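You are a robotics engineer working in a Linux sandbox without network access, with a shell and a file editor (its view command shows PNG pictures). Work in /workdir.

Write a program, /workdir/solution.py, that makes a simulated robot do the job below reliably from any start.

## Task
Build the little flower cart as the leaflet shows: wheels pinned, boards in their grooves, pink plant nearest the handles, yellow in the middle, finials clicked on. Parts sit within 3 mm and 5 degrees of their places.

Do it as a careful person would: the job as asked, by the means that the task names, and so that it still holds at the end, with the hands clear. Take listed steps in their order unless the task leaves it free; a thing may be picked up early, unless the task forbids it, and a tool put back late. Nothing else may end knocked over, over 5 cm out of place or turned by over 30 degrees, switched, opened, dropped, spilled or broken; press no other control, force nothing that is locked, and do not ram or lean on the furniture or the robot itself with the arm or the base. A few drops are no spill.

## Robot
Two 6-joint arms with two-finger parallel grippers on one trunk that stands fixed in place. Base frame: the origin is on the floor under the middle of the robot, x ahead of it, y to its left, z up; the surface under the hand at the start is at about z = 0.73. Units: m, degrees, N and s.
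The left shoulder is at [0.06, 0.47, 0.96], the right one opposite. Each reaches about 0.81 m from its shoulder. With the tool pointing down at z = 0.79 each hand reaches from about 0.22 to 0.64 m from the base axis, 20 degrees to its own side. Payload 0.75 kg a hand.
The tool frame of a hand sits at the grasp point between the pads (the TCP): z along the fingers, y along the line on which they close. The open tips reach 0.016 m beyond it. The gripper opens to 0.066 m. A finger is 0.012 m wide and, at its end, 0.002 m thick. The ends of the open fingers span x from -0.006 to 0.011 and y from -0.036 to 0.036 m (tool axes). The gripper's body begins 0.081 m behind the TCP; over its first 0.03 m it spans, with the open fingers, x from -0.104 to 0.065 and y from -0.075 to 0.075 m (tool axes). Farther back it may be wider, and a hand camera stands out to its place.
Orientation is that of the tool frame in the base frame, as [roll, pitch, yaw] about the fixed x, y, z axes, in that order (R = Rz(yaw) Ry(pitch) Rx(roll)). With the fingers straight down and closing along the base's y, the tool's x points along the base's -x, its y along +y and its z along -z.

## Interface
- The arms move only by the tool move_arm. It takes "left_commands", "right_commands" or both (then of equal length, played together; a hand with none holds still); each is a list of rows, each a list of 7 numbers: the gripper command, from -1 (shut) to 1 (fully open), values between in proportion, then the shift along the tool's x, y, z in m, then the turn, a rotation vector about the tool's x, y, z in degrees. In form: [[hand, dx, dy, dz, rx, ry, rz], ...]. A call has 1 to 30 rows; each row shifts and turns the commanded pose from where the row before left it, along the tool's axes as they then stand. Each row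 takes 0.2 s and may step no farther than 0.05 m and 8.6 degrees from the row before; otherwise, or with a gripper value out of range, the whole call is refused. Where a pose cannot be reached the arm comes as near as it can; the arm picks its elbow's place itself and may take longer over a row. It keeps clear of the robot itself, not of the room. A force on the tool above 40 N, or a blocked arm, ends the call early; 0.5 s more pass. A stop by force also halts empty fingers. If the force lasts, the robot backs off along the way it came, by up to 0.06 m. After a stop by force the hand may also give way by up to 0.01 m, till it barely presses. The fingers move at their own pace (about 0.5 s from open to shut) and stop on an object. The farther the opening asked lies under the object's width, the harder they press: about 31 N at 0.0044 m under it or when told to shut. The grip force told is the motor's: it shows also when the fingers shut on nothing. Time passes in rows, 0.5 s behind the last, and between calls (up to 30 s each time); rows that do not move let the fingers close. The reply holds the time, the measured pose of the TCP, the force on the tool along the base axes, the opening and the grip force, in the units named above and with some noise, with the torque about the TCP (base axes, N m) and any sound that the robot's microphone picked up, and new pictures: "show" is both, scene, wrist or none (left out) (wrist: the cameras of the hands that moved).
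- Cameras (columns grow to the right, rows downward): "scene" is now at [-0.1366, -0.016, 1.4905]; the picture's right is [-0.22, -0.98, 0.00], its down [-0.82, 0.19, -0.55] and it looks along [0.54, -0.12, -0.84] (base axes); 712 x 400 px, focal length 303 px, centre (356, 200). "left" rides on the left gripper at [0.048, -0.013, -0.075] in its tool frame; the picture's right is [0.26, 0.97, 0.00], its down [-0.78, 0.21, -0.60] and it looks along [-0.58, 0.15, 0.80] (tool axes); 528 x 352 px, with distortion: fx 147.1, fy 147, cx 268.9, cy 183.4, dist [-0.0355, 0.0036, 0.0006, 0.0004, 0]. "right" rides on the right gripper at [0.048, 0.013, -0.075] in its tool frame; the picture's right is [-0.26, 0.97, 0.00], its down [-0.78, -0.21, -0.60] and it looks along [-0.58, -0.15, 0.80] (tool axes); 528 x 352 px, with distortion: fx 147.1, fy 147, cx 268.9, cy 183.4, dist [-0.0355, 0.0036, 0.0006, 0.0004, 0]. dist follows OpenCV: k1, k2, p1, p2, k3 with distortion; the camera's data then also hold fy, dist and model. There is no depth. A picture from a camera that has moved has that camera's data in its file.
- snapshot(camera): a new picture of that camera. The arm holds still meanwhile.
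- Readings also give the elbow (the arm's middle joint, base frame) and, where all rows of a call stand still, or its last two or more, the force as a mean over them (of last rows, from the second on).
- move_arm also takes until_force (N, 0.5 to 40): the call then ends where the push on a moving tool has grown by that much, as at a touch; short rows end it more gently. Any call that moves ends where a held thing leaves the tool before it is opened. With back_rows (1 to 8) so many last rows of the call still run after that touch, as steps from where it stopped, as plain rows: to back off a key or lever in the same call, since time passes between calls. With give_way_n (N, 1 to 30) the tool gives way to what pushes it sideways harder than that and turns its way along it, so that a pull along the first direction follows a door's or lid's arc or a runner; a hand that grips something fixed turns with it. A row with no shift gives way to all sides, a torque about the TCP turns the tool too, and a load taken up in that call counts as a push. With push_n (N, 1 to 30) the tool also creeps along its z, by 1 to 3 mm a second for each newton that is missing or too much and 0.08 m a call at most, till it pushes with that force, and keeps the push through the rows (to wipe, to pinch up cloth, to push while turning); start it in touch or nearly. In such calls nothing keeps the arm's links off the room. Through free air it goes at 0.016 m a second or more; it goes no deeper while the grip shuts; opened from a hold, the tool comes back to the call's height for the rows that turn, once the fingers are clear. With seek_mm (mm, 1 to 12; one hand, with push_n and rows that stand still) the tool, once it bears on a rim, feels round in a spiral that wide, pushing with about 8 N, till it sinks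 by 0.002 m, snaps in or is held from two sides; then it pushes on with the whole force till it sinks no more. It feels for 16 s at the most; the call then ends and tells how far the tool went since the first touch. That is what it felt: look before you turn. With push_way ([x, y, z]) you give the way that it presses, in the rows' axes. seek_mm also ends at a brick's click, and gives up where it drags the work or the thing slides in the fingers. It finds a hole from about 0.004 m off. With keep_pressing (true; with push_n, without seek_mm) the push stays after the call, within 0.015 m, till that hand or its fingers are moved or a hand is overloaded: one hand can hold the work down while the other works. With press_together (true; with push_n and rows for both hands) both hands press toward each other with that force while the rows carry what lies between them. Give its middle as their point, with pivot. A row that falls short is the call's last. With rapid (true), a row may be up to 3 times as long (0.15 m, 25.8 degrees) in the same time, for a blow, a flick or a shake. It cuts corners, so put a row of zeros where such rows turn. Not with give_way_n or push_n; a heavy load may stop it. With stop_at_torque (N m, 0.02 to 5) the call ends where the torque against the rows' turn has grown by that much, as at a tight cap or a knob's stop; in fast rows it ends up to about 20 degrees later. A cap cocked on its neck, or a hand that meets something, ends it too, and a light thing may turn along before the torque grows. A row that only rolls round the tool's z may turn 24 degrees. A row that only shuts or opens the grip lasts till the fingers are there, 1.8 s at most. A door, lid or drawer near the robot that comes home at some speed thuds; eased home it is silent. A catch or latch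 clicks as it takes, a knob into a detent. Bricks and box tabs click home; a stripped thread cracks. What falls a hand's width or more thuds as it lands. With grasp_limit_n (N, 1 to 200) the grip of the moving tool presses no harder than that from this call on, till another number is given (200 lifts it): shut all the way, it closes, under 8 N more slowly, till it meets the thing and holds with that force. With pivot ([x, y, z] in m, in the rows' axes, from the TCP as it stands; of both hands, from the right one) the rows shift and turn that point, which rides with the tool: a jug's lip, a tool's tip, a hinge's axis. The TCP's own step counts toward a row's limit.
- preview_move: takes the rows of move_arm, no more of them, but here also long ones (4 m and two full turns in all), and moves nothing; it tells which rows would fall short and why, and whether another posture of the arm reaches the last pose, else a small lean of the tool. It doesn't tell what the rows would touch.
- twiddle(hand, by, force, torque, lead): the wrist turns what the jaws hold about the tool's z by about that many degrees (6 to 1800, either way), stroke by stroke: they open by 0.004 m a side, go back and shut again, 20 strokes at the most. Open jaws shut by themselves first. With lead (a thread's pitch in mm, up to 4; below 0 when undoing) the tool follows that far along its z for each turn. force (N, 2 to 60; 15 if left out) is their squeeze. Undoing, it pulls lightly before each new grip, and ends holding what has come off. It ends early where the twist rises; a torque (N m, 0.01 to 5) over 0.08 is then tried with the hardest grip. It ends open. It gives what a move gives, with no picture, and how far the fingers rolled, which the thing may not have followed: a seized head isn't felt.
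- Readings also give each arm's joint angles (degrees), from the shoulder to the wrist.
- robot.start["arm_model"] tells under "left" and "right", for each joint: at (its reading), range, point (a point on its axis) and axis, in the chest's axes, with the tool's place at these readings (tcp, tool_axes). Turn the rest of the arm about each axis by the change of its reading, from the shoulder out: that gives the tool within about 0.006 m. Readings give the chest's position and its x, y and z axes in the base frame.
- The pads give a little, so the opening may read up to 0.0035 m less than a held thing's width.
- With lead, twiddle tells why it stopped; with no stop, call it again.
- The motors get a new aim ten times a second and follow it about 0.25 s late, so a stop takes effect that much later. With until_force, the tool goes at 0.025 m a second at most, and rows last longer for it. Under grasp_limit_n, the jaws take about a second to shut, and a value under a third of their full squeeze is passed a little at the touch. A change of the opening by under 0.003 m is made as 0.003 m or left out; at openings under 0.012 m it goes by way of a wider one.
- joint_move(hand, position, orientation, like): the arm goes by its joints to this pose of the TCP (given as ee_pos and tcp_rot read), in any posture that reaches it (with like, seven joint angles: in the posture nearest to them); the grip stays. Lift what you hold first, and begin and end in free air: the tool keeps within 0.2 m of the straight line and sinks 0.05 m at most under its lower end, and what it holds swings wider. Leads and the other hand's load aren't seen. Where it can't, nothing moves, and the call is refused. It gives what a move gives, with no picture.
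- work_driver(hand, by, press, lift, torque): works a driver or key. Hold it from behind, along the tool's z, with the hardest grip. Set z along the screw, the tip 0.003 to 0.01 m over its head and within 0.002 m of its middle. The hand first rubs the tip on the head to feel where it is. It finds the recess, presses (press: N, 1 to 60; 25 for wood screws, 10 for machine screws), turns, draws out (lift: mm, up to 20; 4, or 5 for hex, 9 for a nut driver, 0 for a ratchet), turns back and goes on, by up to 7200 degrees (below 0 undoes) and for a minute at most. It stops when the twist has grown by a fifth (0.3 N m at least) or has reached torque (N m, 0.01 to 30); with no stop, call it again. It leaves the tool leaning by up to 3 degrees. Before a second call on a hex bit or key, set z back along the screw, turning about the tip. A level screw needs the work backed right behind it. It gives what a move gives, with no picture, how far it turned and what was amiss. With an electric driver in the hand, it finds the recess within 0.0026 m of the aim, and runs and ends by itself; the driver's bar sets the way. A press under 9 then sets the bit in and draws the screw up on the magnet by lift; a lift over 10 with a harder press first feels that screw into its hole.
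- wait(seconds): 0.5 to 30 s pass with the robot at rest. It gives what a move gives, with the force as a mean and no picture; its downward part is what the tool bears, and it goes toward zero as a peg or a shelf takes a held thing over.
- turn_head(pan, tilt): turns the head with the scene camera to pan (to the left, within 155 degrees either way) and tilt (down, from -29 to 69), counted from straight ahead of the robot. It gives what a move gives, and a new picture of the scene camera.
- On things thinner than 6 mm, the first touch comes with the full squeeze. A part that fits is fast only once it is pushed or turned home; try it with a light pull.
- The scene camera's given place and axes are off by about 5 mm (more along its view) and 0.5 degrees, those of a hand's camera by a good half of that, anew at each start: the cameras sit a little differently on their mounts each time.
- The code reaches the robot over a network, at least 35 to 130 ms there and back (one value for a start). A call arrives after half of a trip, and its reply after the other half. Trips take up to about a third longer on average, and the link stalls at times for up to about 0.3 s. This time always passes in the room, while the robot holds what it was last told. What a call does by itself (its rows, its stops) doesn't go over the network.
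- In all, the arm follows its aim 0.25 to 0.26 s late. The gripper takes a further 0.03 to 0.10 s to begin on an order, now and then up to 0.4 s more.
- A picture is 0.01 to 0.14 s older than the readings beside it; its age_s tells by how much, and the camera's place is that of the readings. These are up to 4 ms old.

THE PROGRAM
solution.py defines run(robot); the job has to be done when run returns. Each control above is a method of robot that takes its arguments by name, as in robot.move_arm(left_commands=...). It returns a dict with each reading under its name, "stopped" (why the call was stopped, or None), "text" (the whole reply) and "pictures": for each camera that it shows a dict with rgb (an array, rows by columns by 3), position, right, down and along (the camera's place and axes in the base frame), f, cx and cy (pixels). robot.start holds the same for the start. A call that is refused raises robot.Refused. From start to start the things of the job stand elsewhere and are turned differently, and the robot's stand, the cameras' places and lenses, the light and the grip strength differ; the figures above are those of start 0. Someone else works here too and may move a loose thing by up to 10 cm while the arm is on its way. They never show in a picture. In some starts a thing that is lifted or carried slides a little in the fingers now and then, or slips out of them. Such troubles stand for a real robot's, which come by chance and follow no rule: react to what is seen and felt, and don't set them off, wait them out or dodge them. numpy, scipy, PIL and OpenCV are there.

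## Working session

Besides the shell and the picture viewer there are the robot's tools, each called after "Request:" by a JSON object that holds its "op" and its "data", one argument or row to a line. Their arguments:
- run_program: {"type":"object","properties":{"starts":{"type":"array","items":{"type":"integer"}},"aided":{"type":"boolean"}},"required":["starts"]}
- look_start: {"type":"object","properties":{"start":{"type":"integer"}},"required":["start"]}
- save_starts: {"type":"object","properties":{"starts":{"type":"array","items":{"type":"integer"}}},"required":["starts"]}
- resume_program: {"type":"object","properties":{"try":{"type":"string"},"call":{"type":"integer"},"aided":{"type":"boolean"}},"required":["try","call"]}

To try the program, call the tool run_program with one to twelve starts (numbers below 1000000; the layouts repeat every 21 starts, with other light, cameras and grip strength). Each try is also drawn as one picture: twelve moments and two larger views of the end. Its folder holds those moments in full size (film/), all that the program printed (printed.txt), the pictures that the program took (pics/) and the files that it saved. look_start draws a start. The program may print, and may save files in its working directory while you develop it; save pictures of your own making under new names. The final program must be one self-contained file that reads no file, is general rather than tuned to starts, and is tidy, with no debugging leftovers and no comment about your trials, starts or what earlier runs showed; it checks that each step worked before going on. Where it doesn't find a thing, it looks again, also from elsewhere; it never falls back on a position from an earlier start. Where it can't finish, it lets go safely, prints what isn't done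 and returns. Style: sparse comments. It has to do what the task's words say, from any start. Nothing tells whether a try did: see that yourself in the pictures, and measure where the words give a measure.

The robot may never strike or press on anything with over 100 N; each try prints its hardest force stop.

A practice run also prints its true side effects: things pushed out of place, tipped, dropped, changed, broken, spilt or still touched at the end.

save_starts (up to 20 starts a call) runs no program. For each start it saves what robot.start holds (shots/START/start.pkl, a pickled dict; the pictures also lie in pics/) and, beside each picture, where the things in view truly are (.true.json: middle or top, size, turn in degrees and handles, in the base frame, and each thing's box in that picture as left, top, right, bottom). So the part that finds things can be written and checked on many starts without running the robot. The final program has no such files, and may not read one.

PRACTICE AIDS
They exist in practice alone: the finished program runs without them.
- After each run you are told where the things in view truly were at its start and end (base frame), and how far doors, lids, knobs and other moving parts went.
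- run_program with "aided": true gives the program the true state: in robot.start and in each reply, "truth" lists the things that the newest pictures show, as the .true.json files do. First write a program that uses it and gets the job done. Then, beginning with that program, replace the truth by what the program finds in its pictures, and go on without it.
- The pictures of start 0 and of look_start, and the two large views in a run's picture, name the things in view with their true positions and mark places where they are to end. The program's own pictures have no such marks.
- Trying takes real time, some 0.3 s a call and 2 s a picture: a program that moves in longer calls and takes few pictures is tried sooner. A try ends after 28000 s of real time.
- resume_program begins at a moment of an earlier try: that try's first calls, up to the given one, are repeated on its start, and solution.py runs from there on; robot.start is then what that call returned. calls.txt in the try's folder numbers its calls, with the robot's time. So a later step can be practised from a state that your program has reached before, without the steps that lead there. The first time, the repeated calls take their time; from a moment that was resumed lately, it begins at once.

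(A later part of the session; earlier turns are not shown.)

```bash
cd /workdir && cat dev/60_eyes.py dev/65_fit.py
```

```text
# ---------------------------------------------------------------- finding and watching the parts

ON_TABLE = sigmas((10, 10, 0.1), (0.05, 0.05, 5))
RACKED = {'wheel rack': [(name, (x, y, z), R) for y in (-30, 30) for name, x, z, R in
                         (('wheel', -45, 52, rx(90)), ('pole', 65, 6, UPRIGHT), ('linch pin', 15, 27, UPRIGHT))],
          'board rack': [(name, (0, y, 25), UPRIGHT) for name, y in (('side board', -50), ('side board', 0), ('tail board', 50))]}


class Part(Thing):
    def __init__(self, world, name):
        self.kind, self.inspected, self.last_seen = KINDS[name], False, None
        super().__init__(world, name, self.kind.shape)

    def middle(self):
        return put(self.pose(), self.shape.centre)

    def held(self):
        return isinstance(self.parent, Arm)

    def lose(self):
        self.last_seen = self.middle() if self.found() else self.last_seen
        self.parent, self.T, self.inspected = None, None, False

    def unsettle(self):
        if self.held():
            self.loosen(sigmas((3, 0.2, 3), (1, 9, 1)), PAD)
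        else:
            self.loosen(sigmas(1.5, 2.5) if self.parent else ON_TABLE / 2.5)

    def level(self):
        """Takes it as standing flat on the table again."""
        d = np.r_[0, 0, TABLE - self.T[2, 3], cross(self.T[:3, 2], EZ)]
        self.set(None, nudged(self.T, d), ON_TABLE / 10)


class Eyes:
    def __init__(self, robot):
        self.robot, self.world = robot, World()
        world = self.world
        self.arms = [Arm(world, robot, side) for side in ('left', 'right')]
        self.head = Thing(world, 'scene')
        Thing(world, 'plinth', PLINTH, T=pose((0, 0, TABLE)))
        self.leaflet = Thing(world, 'leaflet', LEAFLET, T=pose((0.76, 0.1, TABLE)))
        self.racks = [Part(world, name) for name in RACKED]
        self.parts = [Part(world, name) for name in ('canopy', 'chassis', *(c + ' plant' for c in PLANTS), 'finial', 'finial')]
        (self.canopy, self.cart), self.surveyed = self.parts[:2], False
        for rack in self.racks:
            for name, place, R in RACKED[rack.name]:
                self.parts.append(Part(world, name))
                self.parts[-1].set(rack, pose(np.multiply(place, MM), R), sigmas((0.7, 0.7, 0.3), 1))

    def other(self, arm):
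        return self.arms[arm is self.arms[0]]

    def loose(self):
        return [p for p in self.racks + self.parts if p.parent is None]

    def group(self, part):
        """A part with the larger things that ride on it."""
        return [part] + [p for p in self.parts if p is not part and p.rides_on(part) and p.shape.radius > 0.03]

    def route(self, arm, posture, more=(), effort=1500):
        return None if posture is None else Room(arm, more=more).route(posture, arm.beads(), effort)

    def go(self, arm, posture, more=()):
        way = self.route(arm, posture, more)
        if way is None:
            raise Trouble(f'no free way for the {arm.side} arm')
        arm.follow(way)

    def park(self, arm, more=()):
        posture = arm.reach(pose(arm.shoulder * (1, 1.17, 1) + (0.24, 0, 0.09), ry(180)))
        if abs(posture - arm.posture()).max() > 5:
            self.go(arm, posture, more)

    def sight(self, arm=None):
        camera = arm.camera if arm else self.head
        if arm:
            arm.call('wait', seconds=0.5)
        view = View(self.robot.snapshot(camera=camera.name)['pictures'][camera.name])
        if camera.T is None:
            camera.set(None, view.told, sigmas(5, 0.5))
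        return Sight(self.world, camera, view)

    def look(self, arm, *parts):
        """A picture from a hand. The fingers and the larger things in it set the camera's place right."""
        sight = self.sight(arm)
        if not arm.load:
            sight.fit(*arm.fingers)
        marks = [p for p in self.racks + self.parts if p.found() and p.shape.radius > 0.03 and not any(map(p.rides_on, self.arms))]
        marks = marks and list(itertools.compress(marks, sight.trace(*marks).edges.seen > 6))
        if marks:
            sight.fit(*marks, doubting=[arm, *marks])
        for part in parts:
            if part not in sight.found:
                sight.fit(part, doubting=[part])
        return sight

    def find(self, part, sight, near=None):
        """Searches a picture for a part on the table."""
        riders = [(p.shape, p.T) for p in self.parts if p.parent is part]
        part.lose()
        found = Search(sight).find([(part.shape, pose())] + riders, part.kind.rests, near)
        for quality, T in found[:2]:
            trials = []
            for U in (T, T @ pose(R=rz(180)))[:1 + (part is self.cart or part in self.racks)]:
                part.set(None, U, ON_TABLE)
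                trials.append((sight.trace(part).run(1000).score + 5 * (U is T), U))
            part.set(None, max(trials, key=lambda trial: trial[0])[1], ON_TABLE)
            if part.shape.radius < 0.05:
                part.loosen(sigmas(0, (0, 0, 15)))
            fits, close = sight.fit(part), sight.camera is not self.head
            if (fits or not close) and sight.presence(part) + quality > (0.25 if close or not fits else 0.14):
                part.inspected = close
                return True
        part.T = None
        return False

    def glance(self):
        """Checks from the head that the loose things are where they were, and searches for the others."""
        sight = self.sight()
        for part in self.loose():
            if part.found():
                presence, fit = sight.presence(part), sight.trace(*self.group(part)).run(300)
                if presence < -0.1 or fit.seen > 40 and fit.match < 0.45 and presence < 0.4:
                    part.lose()
        for part in self.loose():
            if not part.found():
                self.find(part, sight)
        return sight

    def overview(self):
        for arm in self.arms:
            self.park(arm)
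        return self.glance()

    def views(self, arm, target, near, far, room, cost):
        """Postures with a free view of a point: the best for each of eight sides."""
        tools, ways, distance = viewpoints(arm, target, near, far)
        cost = cost(ways) + arm.strain(tools) * 0.4 + distance / 0.03
        k = np.flatnonzero(cost < np.inf)
        if not len(k):
            return []
        points = np.einsum('nij,mj->nmi', tools[k, :3], np.c_[OUTPOSTS, np.ones(len(OUTPOSTS))]).reshape(-1, 3)
        gap = np.minimum(gaps(room.bodies, points, 0), points[:, 2] - TABLE).reshape(len(k), -1).min(1)
        k = k[gap > 0.022]
        sides, balls, found = np.arctan2(ways[k, 1], ways[k, 0]) // (np.pi / 4), hand_beads(arm.gap), []
        for side in np.unique(sides):
            for i in sorted(k[sides == side], key=cost.take)[:25]:
                free = cast(room.bodies, target - ways[i] * distance[i], ways[i:i + 1])[0][0] > distance[i] - 0.03
                if free and room.clearance([arm.postures(tools[i])], balls) > 0.015:
                    found.append((cost[i], arm.postures(tools[i])))
                    break
        return sorted(found, key=lambda view: view[0])

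    def peer(self, point, arms=None, near=0.14, side=np.zeros(3)):
        """A look at a point from above, or rather from one side, with the hand that gets there best; None if none does."""
        views = [(cost, i, posture) for i, arm in enumerate(self.arms) if arm in (arms or self.arms) and not arm.load
                 for cost, posture in self.views(arm, point, near, 0.3, Room(arm, alone=True), lambda ways: 6 * ways @ (EZ + side))]
        for _, i, posture in sorted(views, key=lambda view: view[0])[:3]:
            self.park(self.arms[1 - i])
            way = self.route(self.arms[i], posture)
            if way:
                self.arms[i].follow(way)
                return self.look(self.arms[i])
        return None

    def foresee(self, arm, posture, things, measure):
        """What a measure of doubt would come to after a picture of the things from this posture."""
        world, kept = self.world, (arm.q, arm.drift, self.world.P.copy(), None)
        arm.stands_at(chain(arm.shoulder, posture - arm.offsets)[2])
        for thing in things:
            fit = Sight(world, arm.camera, arm.view).trace(thing)
            world.correct(fit.J, fit.noise, fit.y, fit.foreseen())
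        doubt = measure()
        arm.q, arm.drift, world.P, arm.known = kept
        return doubt

    def survey(self):
        slab = [(Shape([box(UNKNOWN, (200, 900), (-600, 600), (730, 900))]), pose())]
        for arm in self.arms:
            self.park(arm, slab)
        self.robot.turn_head(pan=0, tilt=42)
        self.leaflet.T = None
        sight = self.overview()
        found = Search(sight).find([(Shape([box(WHITE, (0, 3), (-210, 210), (0, 60))]), pose()), (LEAFLET, pose())], [(UPRIGHT, 1)])
        found = [T for _, T in found if T[0, 3] > 0.68] + [pose((0.75, 0.1, TABLE))]
        self.leaflet.set(None, found[0], sigmas((15, 25, 0.1), (0.05, 2, 2)))
        sight.fit(self.leaflet)
        for arm, rack in zip(self.arms, self.racks[::-1]):
            for thing, near in ((self.cart, 0.24), (rack, 0.2), (rack, 0.14)):
                sight = thing.found() and self.peer(thing.middle(), [arm], near)
                for part in self.racks + self.parts if sight else ():
                    if part.found() and not part.inspected and (part in sight.found or part.parent in sight.found):
                        part.inspected = sight.presence(part) > 0.3
        self.surveyed = True

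    def sits(self, part, holder, T):
        """Whether close looks show a part at T on a rack or on the cart."""
        part.set(holder, T, sigmas(1, 1.5))
        evidence = 0
        for side in (0 * EX, 0.7 * EY, -0.7 * EY):
            sight = self.peer(part.middle(), side=side)
            if sight:
                if part not in sight.found and part.shape.radius > 0.03:
                    sight.fit(part, doubting=[part])
                evidence += sight.presence(part)
            if abs(evidence) > 0.3:
                break
        part.inspected = evidence > 0.05
        if not part.inspected:
            part.parent = part.T = None
        return part.inspected

    def lies(self, part):
        """Whether a close look shows a part on the table about where it is taken to be."""
        place = part.middle()
        sight = self.peer(place, near=0.13 + part.shape.radius * 0.6)
        part.inspected = bool(sight) and (part in sight.found and sight.presence(part) > 0.3 or self.find(part, sight, place))
        return part.inspected

    def racked(self, part):
        """Whether a missing part is in one of the free places of its rack."""
        for rack in self.racks:
            for name, place, R in RACKED[rack.name]:
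                T = pose(np.multiply(place, MM), R)
                if name == part.name and not any(p.parent is rack and np.linalg.norm(p.T[:3, 3] - T[:3, 3]) < 0.015 for p in self.parts):
                    self.inspect(rack)
                    if self.sits(part, rack, T):
                        return True
        return False

    def inspect(self, part):
        """Makes sure of a part from close by; searches for it if it is not there."""
        if part.parent and not part.held():
            self.inspect(part.parent)
        if part.found() and (part.inspected or (self.sits(part, part.parent, part.T) if part.parent else self.lies(part))):
            return
        hint = part.last_seen
        for attempt in range(2):
            self.overview()
            if part.found() and self.lies(part):
                return
            part.lose()
            if not attempt and hint is not None and self.racked(part):
                return
        places = lattice((0.3, 0.48, 0.66), (-0.2, -0.4, 0, 0.2, 0.4, 0.56))
        if hint is not None:
            places = [hint[:2], *sorted(places, key=lambda place: np.linalg.norm(place - hint[:2]))]
        for place, side in zip(places, itertools.cycle((0 * EX, -0.3 * EX, 0.3 * EY, -0.3 * EY))):
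            sight = self.peer(np.r_[place, TABLE + 0.01], near=0.2, side=side)
            if sight and self.find(part, sight):
                return
        if not self.racked(part):
            raise Trouble(f'the {part.name} is not to be seen')


# ---------------------------------------------------------------- putting a part into its place

class Fitting:
    """Brings the part that an arm holds into its slot. Places are told as shifts of the part's tips from home."""

    def __init__(self, job, arm, slot, spin):
        self.job, self.arm, self.slot, self.part, self.cart = job, arm, slot, arm.load, job.cart
        self.base = job.canopy if slot.name == 'finial' else job.cart
        self.home = slot.T @ spin
        if self.base is not job.cart:
            self.home = pose((np.sign(self.base.T[0, 0] * slot.T[0, 3]) * 0.109, 0, 0.061), self.base.T[:3, :3].T) @ spin
        self.out, self.tips, self.cameras = slot.out, put(self.home, self.part.kind.tips), [arm]
        self.shifts = self.locate()

    def locate(self):
        return put(inv(self.base.pose()) @ self.part.pose(), self.part.kind.tips) - self.tips

    def across(self, shifts):
        return np.linalg.norm(shifts - (shifts @ self.out)[..., None] * self.out, axis=-1)

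    def tool(self, shifts):
        shifts, span, middle = np.broadcast_to(shifts, self.tips.shape), self.tips[-1] - self.tips[0], self.tips.mean(0)
        d = np.r_[shifts.mean(0), cross(span, shifts[-1] - shifts[0]) / max(span @ span, 1e-9)]
        return self.base.pose() @ nudged(pose(middle), d) @ pose(-middle) @ self.home @ inv(self.part.T)

    def doubt(self):
        T, spread, out = self.part.pose(), self.part.doubt(self.base), self.base.pose()[:3, :3] @ self.out
        tips = [(np.eye(3) - 0.6 * np.outer(out, out)) @ carried(T, pose(p))[:3] for p in put(T, self.part.kind.tips)]
        return np.sqrt(np.mean([np.trace(M @ spread @ M.T) for M in tips]))

    def watch(self):
        """Brings the free hand to where its camera tells most."""
        job, arm, other = self.job, self.arm, self.job.other(self.arm)
        tools = [self.tool(self.out * h) for h in (self.slot.depth, 0)] + [self.tool(0) @ pose((0, 0, -arm.grasp.back))]
        moving = [(t.shape, T @ t.T) for t in (arm.palm, *arm.fingers) for T in tools]
        moving += [link for T in tools if arm.reach(T) is not None for link in arm.links(arm.reach(T))]
        target = put(self.base.pose(), self.tips.mean(0) + self.out * (self.slot.depth + 0.008))
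        views = job.views(other, target, 0.1, 0.3, Room(other, more=moving), lambda ways: -2 * ways[:, 2])
        rated = [(job.foresee(other, q, (self.base, self.part), self.doubt) / 0.0001 + cost / 6, i) for i, (cost, q) in enumerate(views)]
        for rating, i in sorted(rated):
            helps = rating - views[i][0] / 6 < 0.85 * self.doubt() / 0.0001
            way = helps and job.route(other, views[i][1], moving, 60)
            if way:
                other.follow(way)
                self.cameras.append(other)
                return

    def measure(self, touched=False):
        """Looks at the part and the cart. A touch may have shifted or tipped the cart and turned the part in the fingers."""
        self.arm.check_hold()
        self.cart.loosen(sigmas((2.5, 2.5, 0.5), (1.5, 0.7, 1.2)) if touched else ON_TABLE / 20)
        if touched:
            self.part.loosen(sigmas((0.5, 0.05, 0.5), (0.5, 2, 0.5)), PAD)
        seen, group = False, self.job.group(self.cart)
        for arm in self.cameras:
            sight = self.job.sight(arm)
            seen |= bool(sight.fit(*group, doubting=[self.cart]))
            sight.fit(self.part, doubting=[self.part])
        self.shifts = self.locate()
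        if touched:
            self.cart.level()
        if not seen:
            self.cart.inspected = False
            raise Trouble('the cart is not where it was')

    def gates(self):
        """For each stage of the way in: the tips' shifts at the first touch, and the tips that touch."""
        mouth = np.tile(self.out * self.slot.depth, (len(self.tips), 1))
        if 'board' not in self.slot.name:
            return [(mouth, np.ones(len(mouth), bool))]
        along, lead = unit(self.tips[1] - self.tips[0]), 0.008 * self.out
        return [(mouth + 0.001 * along + [0 * lead, lead], np.array([True, False])),
                (mouth - 0.0004 * along - [lead, 0 * lead], np.array([False, True]))]

    def enter(self, mouth, leading):
        """Taps the leading tips at the opening, farther and farther off the aim, till they go in."""
        arm, slot = self.arm, self.slot
        for attempt in range(24):
            aside = rz(137.5 * attempt)[:2, 0] * slot.play * 0.6 * np.sqrt(attempt % 12)
            goal = mouth + np.outer(leading, frame(self.out)[:, :2] @ aside)
            arm.glide(self.tool(goal + self.out * 0.004))
            self.measure()
            for again in range(6):
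                for height in (0.004, 0.0027, 0.0014)[again == 0:]:
                    arm.glide(self.tool(goal + self.out * height))
                if self.across(self.locate() - goal)[leading].max() < max(slot.play / 2.5, 0.0003) * (1 + again / 4):
                    break
            for height in (-0.001, -0.004):
                arm.glide(self.tool(goal + self.out * height), free=False)
            self.measure(True)
            if ((self.shifts - mouth) @ self.out)[leading].max() < -0.002 and self.across(self.shifts - mouth)[leading].max() < 0.004:
                return
        raise Trouble(f'the {slot.name} does not go in')

    def push_home(self):
        slack, end = (0.0008, -0.0007) if self.slot.name == 'wheel' else (0.0018, 0.0004)
        for _ in range(8):
            height = (self.shifts @ self.out).max()
            if height < slack:
                return
            self.arm.glide(self.tool(self.out * max(height - 0.022, end)), 0.005, False)
            self.measure(True)
        raise Trouble(f'the {self.slot.name} sticks')

    def release(self):
        job, part, slot = self.job, self.part, self.slot
        axial = (self.shifts @ self.out).mean() if slot.name == 'wheel' else 0
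        part.set(self.base, shifted(self.home, self.out * axial), sigmas(0.6, min(0.003 / part.shape.radius ** 2, 2)))
        slot.part, slot.fast, part.last_seen = part, False, part.middle()
        job.let_go(self.arm)
        self.cart.loosen(ON_TABLE / 5)
        evidence = sum(job.look(arm, part).presence(part) for arm in self.cameras)
        job.park(job.other(self.arm))
        if evidence < 0.15 and not job.sits(part, self.base, part.T):
            raise Trouble(f'the {slot.name} has not stayed in its place')
        self.shifts = self.locate()
        if (self.shifts @ self.out).max() > (0.0017 if slot.name == 'wheel' else 0.0027) and slot.redone < 2:
            slot.part, slot.redone = None, slot.redone + 1
            raise Trouble(f'the {slot.name} is not home')

    def run(self):
        self.part.loosen(sigmas((1, 0.05, 1), (0.3, 3, 0.3)), PAD)
        self.cart.loosen(ON_TABLE / 5)
        for rider in self.job.group(self.cart)[1:]:
            rider.loosen(sigmas(0.3, 0.2))
        self.job.look(self.arm, self.part)
        if self.doubt() > self.slot.play / 2.5:
            self.watch()
        self.measure()
        try:
            for gate in self.gates():
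                self.enter(*gate)
            self.push_home()
        except Trouble:
            if self.arm.load:
                self.arm.check_hold()
                self.arm.glide(self.tool(self.out * (self.slot.depth + self.slot.clear)), 0.005, False)
            raise
        self.release()
```

```bash
cd /workdir && cat dev/70_job.py
```

```text
# ---------------------------------------------------------------- the job

class Job(Eyes):
    def __init__(self, robot):
        super().__init__(robot)
        self.slots, self.station, self.checked = leaflet_steps(), None, False

    def source(self, part):
        if part.held():
            return InHand(part.parent)
        out = EZ * 0.02
        if part.parent in self.racks:
            out[2] += part.parent.shape.high[2] + TABLE - put(part.pose(), part.shape.hull)[:, 2].min()
        elif part.parent:
            slot = min((s for s in self.slots if s.name == part.name), key=lambda s: np.linalg.norm(self.slot_site(part, s).T - part.pose(), axis=0)[3])
            out = self.slot_site(part, slot).out
        return Site(part, part.pose(), out, True)

    def zone(self, T):
        """The room that the cart and the work on it take up."""
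        return Shape([box(UNKNOWN, (-168, 128), (-62, 62), (0, 100)), box(UNKNOWN, (-10, 90), (-130, 130), (0, 100))]), T

    def spots(self, part, keep_free, count):
        """Bare places on the table that are easy to reach, with their costs."""
        points = np.c_[lattice(np.arange(24, 58, 2), np.arange(-40, 50, 2)) / 100, np.full(17 * 45, TABLE + 0.01)]
        bodies = Room(self.arms[0], [part], keep_free, True).bodies
        room = np.min([shape.distance(put(inv(T), points)) for shape, T in bodies], 0) - part.shape.radius
        cost = np.min([(np.linalg.norm(points[:, :2] - best, axis=1) / 0.12) ** 2 for best in ((0.33, 0.25), (0.33, -0.25), (0.22, 0))], 0)
        cost += (np.minimum(room - 0.04, 0) / 0.02) ** 2
        cost[room < 0.005] = np.inf
        spots = []
        while len(spots) < count and cost.min() < np.inf:
            spots.append((cost.min(), points[cost.argmin()] * (1, 1, 0)))
            cost[np.linalg.norm(points - points[cost.argmin()], axis=1) < 0.07] = np.inf
        return spots

    def resting_sites(self, part, keep_free, count):
        rests = part.kind.rests[:1 + (part.name == 'finial')]
        return [(cost, Site(part, T, EZ * 0.025), Site(part, T, EZ * 0.02, True))
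                for cost, spot in self.spots(part, keep_free, count) for R, period in rests for yaw in range(0, period, 20)
                for T in [shifted(resting(part.shape, rz(yaw) @ R), spot)]]

    def slot_site(self, part, slot):
        cart = self.cart.pose()
        return Site(part, cart @ slot.T, cart[:3, :3] @ slot.out * (slot.depth + slot.clear), slot=slot)

    def take(self, move):
        arm, part, grasp = move.arm, move.part, move.grasp
        part.T = part.T @ move.turns[0]

        def aim(back):
            return part.pose() @ grasp.T @ pose((0, 0, -back))

        self.park(self.other(arm))
        arm.jaws(grasp.opening)
        self.go(arm, arm.reach(aim(grasp.back)))
        for back in (grasp.back - 0.02, 0):
            (part.parent or part).loosen(ON_TABLE / 8)
            sight = self.look(arm, part)
            if not any(t.rides_on(part.parent or part) for t in sight.found) or sight.presence(part) < -0.1:
                part.inspected = (part.parent or part).inspected = False
                raise Trouble(f'the {part.name} is not where it was')
            arm.glide(aim(back))
        arm.grasp = grasp
        arm.jaws(0)
        holder, out = part.parent, move.source.out
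        if not -0.0045 < arm.gap - grasp.width < 0.003 + abs(grasp.skew) * 0.0003:
            self.let_go(arm)
            part.inspected = False
            raise Trouble(f'missed the {part.name}')
        d = offset(pose(PAD), inv(arm.pose()) @ aim(0) @ pose(PAD)) * (1, 0, 1, 0, 1, 0)
        part.set(arm, nudged(pose(PAD), d) @ pose(-PAD) @ inv(grasp.held), sigmas((1, 0.3, 0.8), (1.5, 3, 1.5)), PAD)
        arm.load = part
        arm.servo.weigh(0.2 + 10 * part.shape.radius)
        if holder:
            holder.loosen(ON_TABLE / 5)
        arm.glide(shifted(arm.pose(), out), 0.008, holder is None)

    def let_go(self, arm):
        arm.load = None
        arm.servo.weigh(0.02)
        arm.jaws(arm.grasp.opening)
        arm.glide(arm.pose() @ pose((0, 0, -arm.grasp.back)))

    def set_down(self, arm, goal):
        part = arm.load
        self.look(arm, part)
        for height in (0.007, 0.004, 0.0015, -0.001):
            tool = shifted(goal, EZ * height) @ inv(part.T)
            arm.glide(tool, 0.008, height > 0.005)
            if arm.miss(tool, PAD)[2] < -0.002:
                break
        part.set(None, shifted(goal, (part.pose() - goal)[:3, 3] * (1, 1, 0)), ON_TABLE / 3)
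        self.let_go(arm)
        self.look(arm, part)

    def carry(self, move):
        if move.arm.load is None:
            self.take(move)
        goal = move.target.T @ move.turns[1]
        self.go(move.arm, move.arm.reach(shifted(goal, move.target.out) @ inv(move.part.T)))
        return goal

    def best(self, routes):
        moves = cheapest(self.arms, routes)
        if moves is None:
            raise Trouble(f'no hand can get at the {routes[0][1][0][0].part.name}' if routes else 'the table is full')
        return moves[0]

    def set_aside(self, part, keep_free):
        self.inspect(part)
        source = self.source(part)
        move = self.best([(cost, [(source, site)]) for cost, site, _ in self.resting_sites(part, keep_free, 10)])
        self.set_down(move.arm, self.carry(move))

    def cart_ways(self, station):
        """Ways for the chassis to the station, turning either way round, early, late or all along."""
        T = self.cart.pose()
        d, turning = offset(T, station)[:3], wrap(heading(station[:3, 0]) - heading(T[:3, 0]))
        for by, early in itertools.product((turning, turning - 360 * np.sign(turning)), (1, 0.3, 3)):
            if abs(by) < 215:
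                steps = np.linspace(0, 1, 3 + int(abs(by) / 7 + np.linalg.norm(d) * 40))
                yield abs(by) * DEG + (early != 1) / 4, [pose(T[:3, 3] + d * k ** early, rz(by * k) @ T[:3, :3]) for k in steps]

    def choose_station(self):
        """The way, past the racks and the canopy, to where both hands can work on the cart."""
        fixed = [(t.shape, t.pose()) for t in self.world.solids()
                 if t.shape.radius > 0.09 and t.parent is None and t is not self.cart]
        outline, zone, best = skin(CHASSIS, 0.03, 0)[:, :3], skin(self.zone(None)[0], 0.03, 0)[:, :3], (np.inf, None)
        for x, y, yaw in itertools.product((0.35, 0.365, 0.38), (0, -0.01, 0.01, -0.02, 0.02, -0.04), (-90, -80, -100, -70, -110)):
            T = pose((x, y, TABLE), rz(yaw))
            for cost, way in self.cart_ways(T):
                cost += ((x - 0.35) / 0.02) ** 2 + (y / 0.025) ** 2 + ((yaw + 90) / 12) ** 2
                if cost < best[0]:
                    points = np.concatenate([put(U, outline) for U in way[1:]] + [put(T, zone)])
                    cost += (max(0.012 - gaps(fixed, points, 0).min(), 0) / 0.004) ** 2
                    best = min(best, (cost, way), key=lambda option: option[0])
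        return best[1]

    def bring_cart(self):
        """Sets aside what stands in the way and shifts the chassis, just above the table, to where it is built."""
        self.inspect(self.cart)
        way = self.choose_station()
        keep_free = [(CHASSIS, T) for T in way] + [self.zone(way[-1])]
        for part in self.loose():
            if part.found() and part.shape.radius < 0.09 and gaps(keep_free, part.middle()[None], part.shape.radius)[0] < 0.005:
                self.set_aside(part, keep_free)
        turning = sum(abs(offset(A, B)[5]) for A, B in zip(way, way[1:]))
        for leg in np.array_split(np.array(way[1:]), 1 + int(turning / DEG / 105)):
            lift = EZ * 0.005
            move = self.best([(0, [(Site(self.cart, self.cart.pose(), lift, True), Site(self.cart, leg[-1], lift))])])
            self.take(move)
            for T in leg:
                move.arm.glide(shifted(T, lift) @ inv(self.cart.T), 0.02)
            self.set_down(move.arm, leg[-1])
        self.station = way[-1]

    def routes(self, parts, slot):
        """The ways to the slot: straight there, or with a new hold after a stop on the table."""
        routes = []
        for part in parts:
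            source, target = self.source(part), self.slot_site(part, slot)
            routes.append((0, [(source, target)]))
            if part.shape.radius < 0.08 and part.name not in ('wheel', 'tail board'):
                routes += [(4 + cost, [(source, down), (up, target)])
                           for cost, down, up in self.resting_sites(part, [self.zone(self.cart.pose())], 8)]
        return routes

    def clear_way(self, part):
        """Sets aside the small thing, if any, that keeps the hands from getting at a part."""
        def cost():
            source = self.source(part)
            moves = cheapest(self.arms, [(0, [(source, source)])], 12)
            return moves[0].cost if moves else 99

        best, blocker = cost() - 4.5, None
        for other in self.parts if best > 1 else ():
            if other is not part and other.found() and other.shape.radius < 0.08 and other.parent in (None, self.racks[0]):
                if np.linalg.norm(other.middle() - part.middle()) < 0.16:
                    T, other.T = other.T, None
                    best, blocker = min((best, blocker), (cost(), other), key=lambda option: option[0])
                    other.T = T
        if blocker:
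            self.set_aside(blocker, [self.zone(self.cart.pose()), (Shape([Ball(UNKNOWN, (0, 0, 0), 120)]), pose(part.middle()))])

    def fill(self, slot):
        self.glance()
        self.inspect(self.cart)
        slot.part = None
        for _ in range(4):
            parts = [p for p in self.parts if p.name == slot.name and not any(s.part is p and s.filled() for s in self.slots)]
            parts = [p for p in parts if p.held()] or [p for p in parts if p.rides_on(self.cart)] or parts
            for part in parts:
                self.inspect(part)
            if len(parts) == 1 and not parts[0].held():
                self.clear_way(parts[0])
            move = self.best(self.routes(parts, slot))
            goal = self.carry(move)
            if move.target.slot:
                return Fitting(self, move.arm, slot, move.turns[1]).run()
            self.set_down(move.arm, goal)
        raise Trouble(f'no good hold on the {slot.name}')

    def straddle(self, arm, finial):
        """Sets the slightly parted fingertips on a finial, with the bulk of the hand turned away from the other one."""
        def tool(R, height):
            return pose(finial.pose()[:3, 3] + EZ * (0.0095 + height), R) @ pose(-PAD)

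        outward = unit(finial.pose()[:2, 3] - self.canopy.pose()[:2, 3])
        R = min((R @ ry(180) for R in ROUND), key=lambda R: arm.strain(tool(R, 0.03)) + 3 * max(R[:2, 0] @ outward, 0))
        arm.jaws(0.013)
        self.go(arm, arm.reach(tool(R, 0.03)))
        for height in (0.01, 0.002):
            self.cart.loosen(ON_TABLE / 10)
            sight = self.look(arm, finial)
            if self.canopy not in sight.found or finial not in sight.found and sight.presence(finial) < 0:
                raise Trouble('a finial is not where it was')
            arm.glide(tool(R, height))
        return arm.reach(tool(R, 0))

    def click_finials(self):
        """Presses the finials till they snap. The rear one is held down meanwhile, or the cart would tip."""
        slots = self.slots[-2:]
        arms = sorted(self.arms, key=lambda arm: np.linalg.norm(slots[0].part.middle() - arm.shoulder))
        postures = [self.straddle(arm, slot.part) for arm, slot in zip(arms, slots)]
        for arm, posture, slot in zip(arms, postures, slots):
            snaps = self.world.snaps
            for newtons in range(3, 30, 3):
                if slot is slots[1] and 0.7 * newtons > holding:
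                    holding += 3
                    arms[0].press(postures[0], holding)
                arm.press(posture, newtons)
                arm.call('wait', seconds=0.5)
                slot.fast |= self.world.snaps > snaps
                if slot.fast:
                    break
            if slot is slots[0]:
                holding = newtons
        for arm, posture in zip(arms[::-1], postures[::-1]):
            with contextlib.suppress(Halted):
                arm.press(posture, 0)
            with contextlib.suppress(Halted):
                arm.jaws(0.03)
            arm.glide(shifted(arm.tool(posture), EZ * 0.03), free=False)
        if not all(slot.fast for slot in slots):
            raise Trouble('a finial has not clicked')

    def check(self):
        """Looks at the finished cart from both sides; a part that is plainly missing is fitted anew."""
        evidence = np.zeros(len(self.slots))
        for side in self.cart.pose()[:3, 1] * [[1], [-1]]:
            sight = self.peer(put(self.cart.pose(), (0.02, 0, 0.08)), near=0.2, side=1.2 * side)
            if not sight or not any(part.rides_on(self.cart) for part in sight.found):
                self.cart.inspected = False
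                raise Trouble('the cart is not where it was')
            evidence += [sight.presence(slot.part) for slot in self.slots]
        for slot in itertools.compress(self.slots, evidence < -0.2):
            if not self.sits(slot.part, slot.part.parent, slot.part.T):
                raise Trouble(f'a {slot.name} has come off')
        for arm in self.arms:
            self.park(arm)
        self.checked = True

    def astray(self):
        """Whether the cart has to be brought to its station, and can still be held by its tray."""
        if self.station is None or not self.cart.found():
            return True
        off = offset(self.station, self.cart.pose())
        return (np.linalg.norm(off[:2]) > 0.03 or abs(off[5]) > 15 * DEG) and not self.slots[7].filled()

    def undone(self):
        """What is left to do, in order, as (words, action)."""
        if not self.surveyed:
            yield 'finding the parts', self.survey
        if self.astray():
            yield 'bringing the chassis within reach', self.bring_cart
        for slot in self.slots:
            if not slot.filled():
                yield f'fitting a {slot.name}', functools.partial(self.fill, slot)
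        if not all(slot.fast for slot in self.slots[-2:]):
            yield 'clicking the finials on', self.click_finials
        if not self.checked:
            yield 'the last check', self.check

    def recover(self):
        """Takes the hands away from the work and finds out how things stand."""
        for arm in self.arms:
            arm.call('wait', seconds=1)
            with contextlib.suppress(Trouble):
                if arm.load:
                    arm.check_hold()
            if arm.pose()[2, 3] < TABLE + 0.27 and Room(arm).clearance([arm.posture()], arm.beads()) < 0.004:
                with contextlib.suppress(Trouble):
                    arm.glide(shifted(arm.pose(), EZ * 0.03) if arm.load else arm.pose() @ pose((0, 0, -0.03)), free=False)
        self.overview()

    def build(self):
        failures, troubled = collections.Counter(), False
        while max(failures.values(), default=0) < 12:
            words, action = next(self.undone(), ('', None))
            if action is None:
                return
            try:
                (self.recover if troubled and self.surveyed else action)()
                troubled = False
            except (Trouble, ArithmeticError, ValueError) as trouble:
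                print(f'Trouble with {words}: {trouble}')
                failures[words], troubled = failures[words] + 1, True

    def give_up(self):
        """Sets down what the hands hold and takes them away."""
        for arm in self.arms:
            with contextlib.suppress(Trouble):
                if arm.load:
                    self.set_aside(arm.load, [])
            with contextlib.suppress(Trouble):
                self.park(arm)


def run(robot):
    job = Job(robot)
    job.build()
    left = [words for words, _ in job.undone()]
    if left:
        job.give_up()
    print('Not done: ' + ', '.join(left) if left else 'The flower cart is built.')
```

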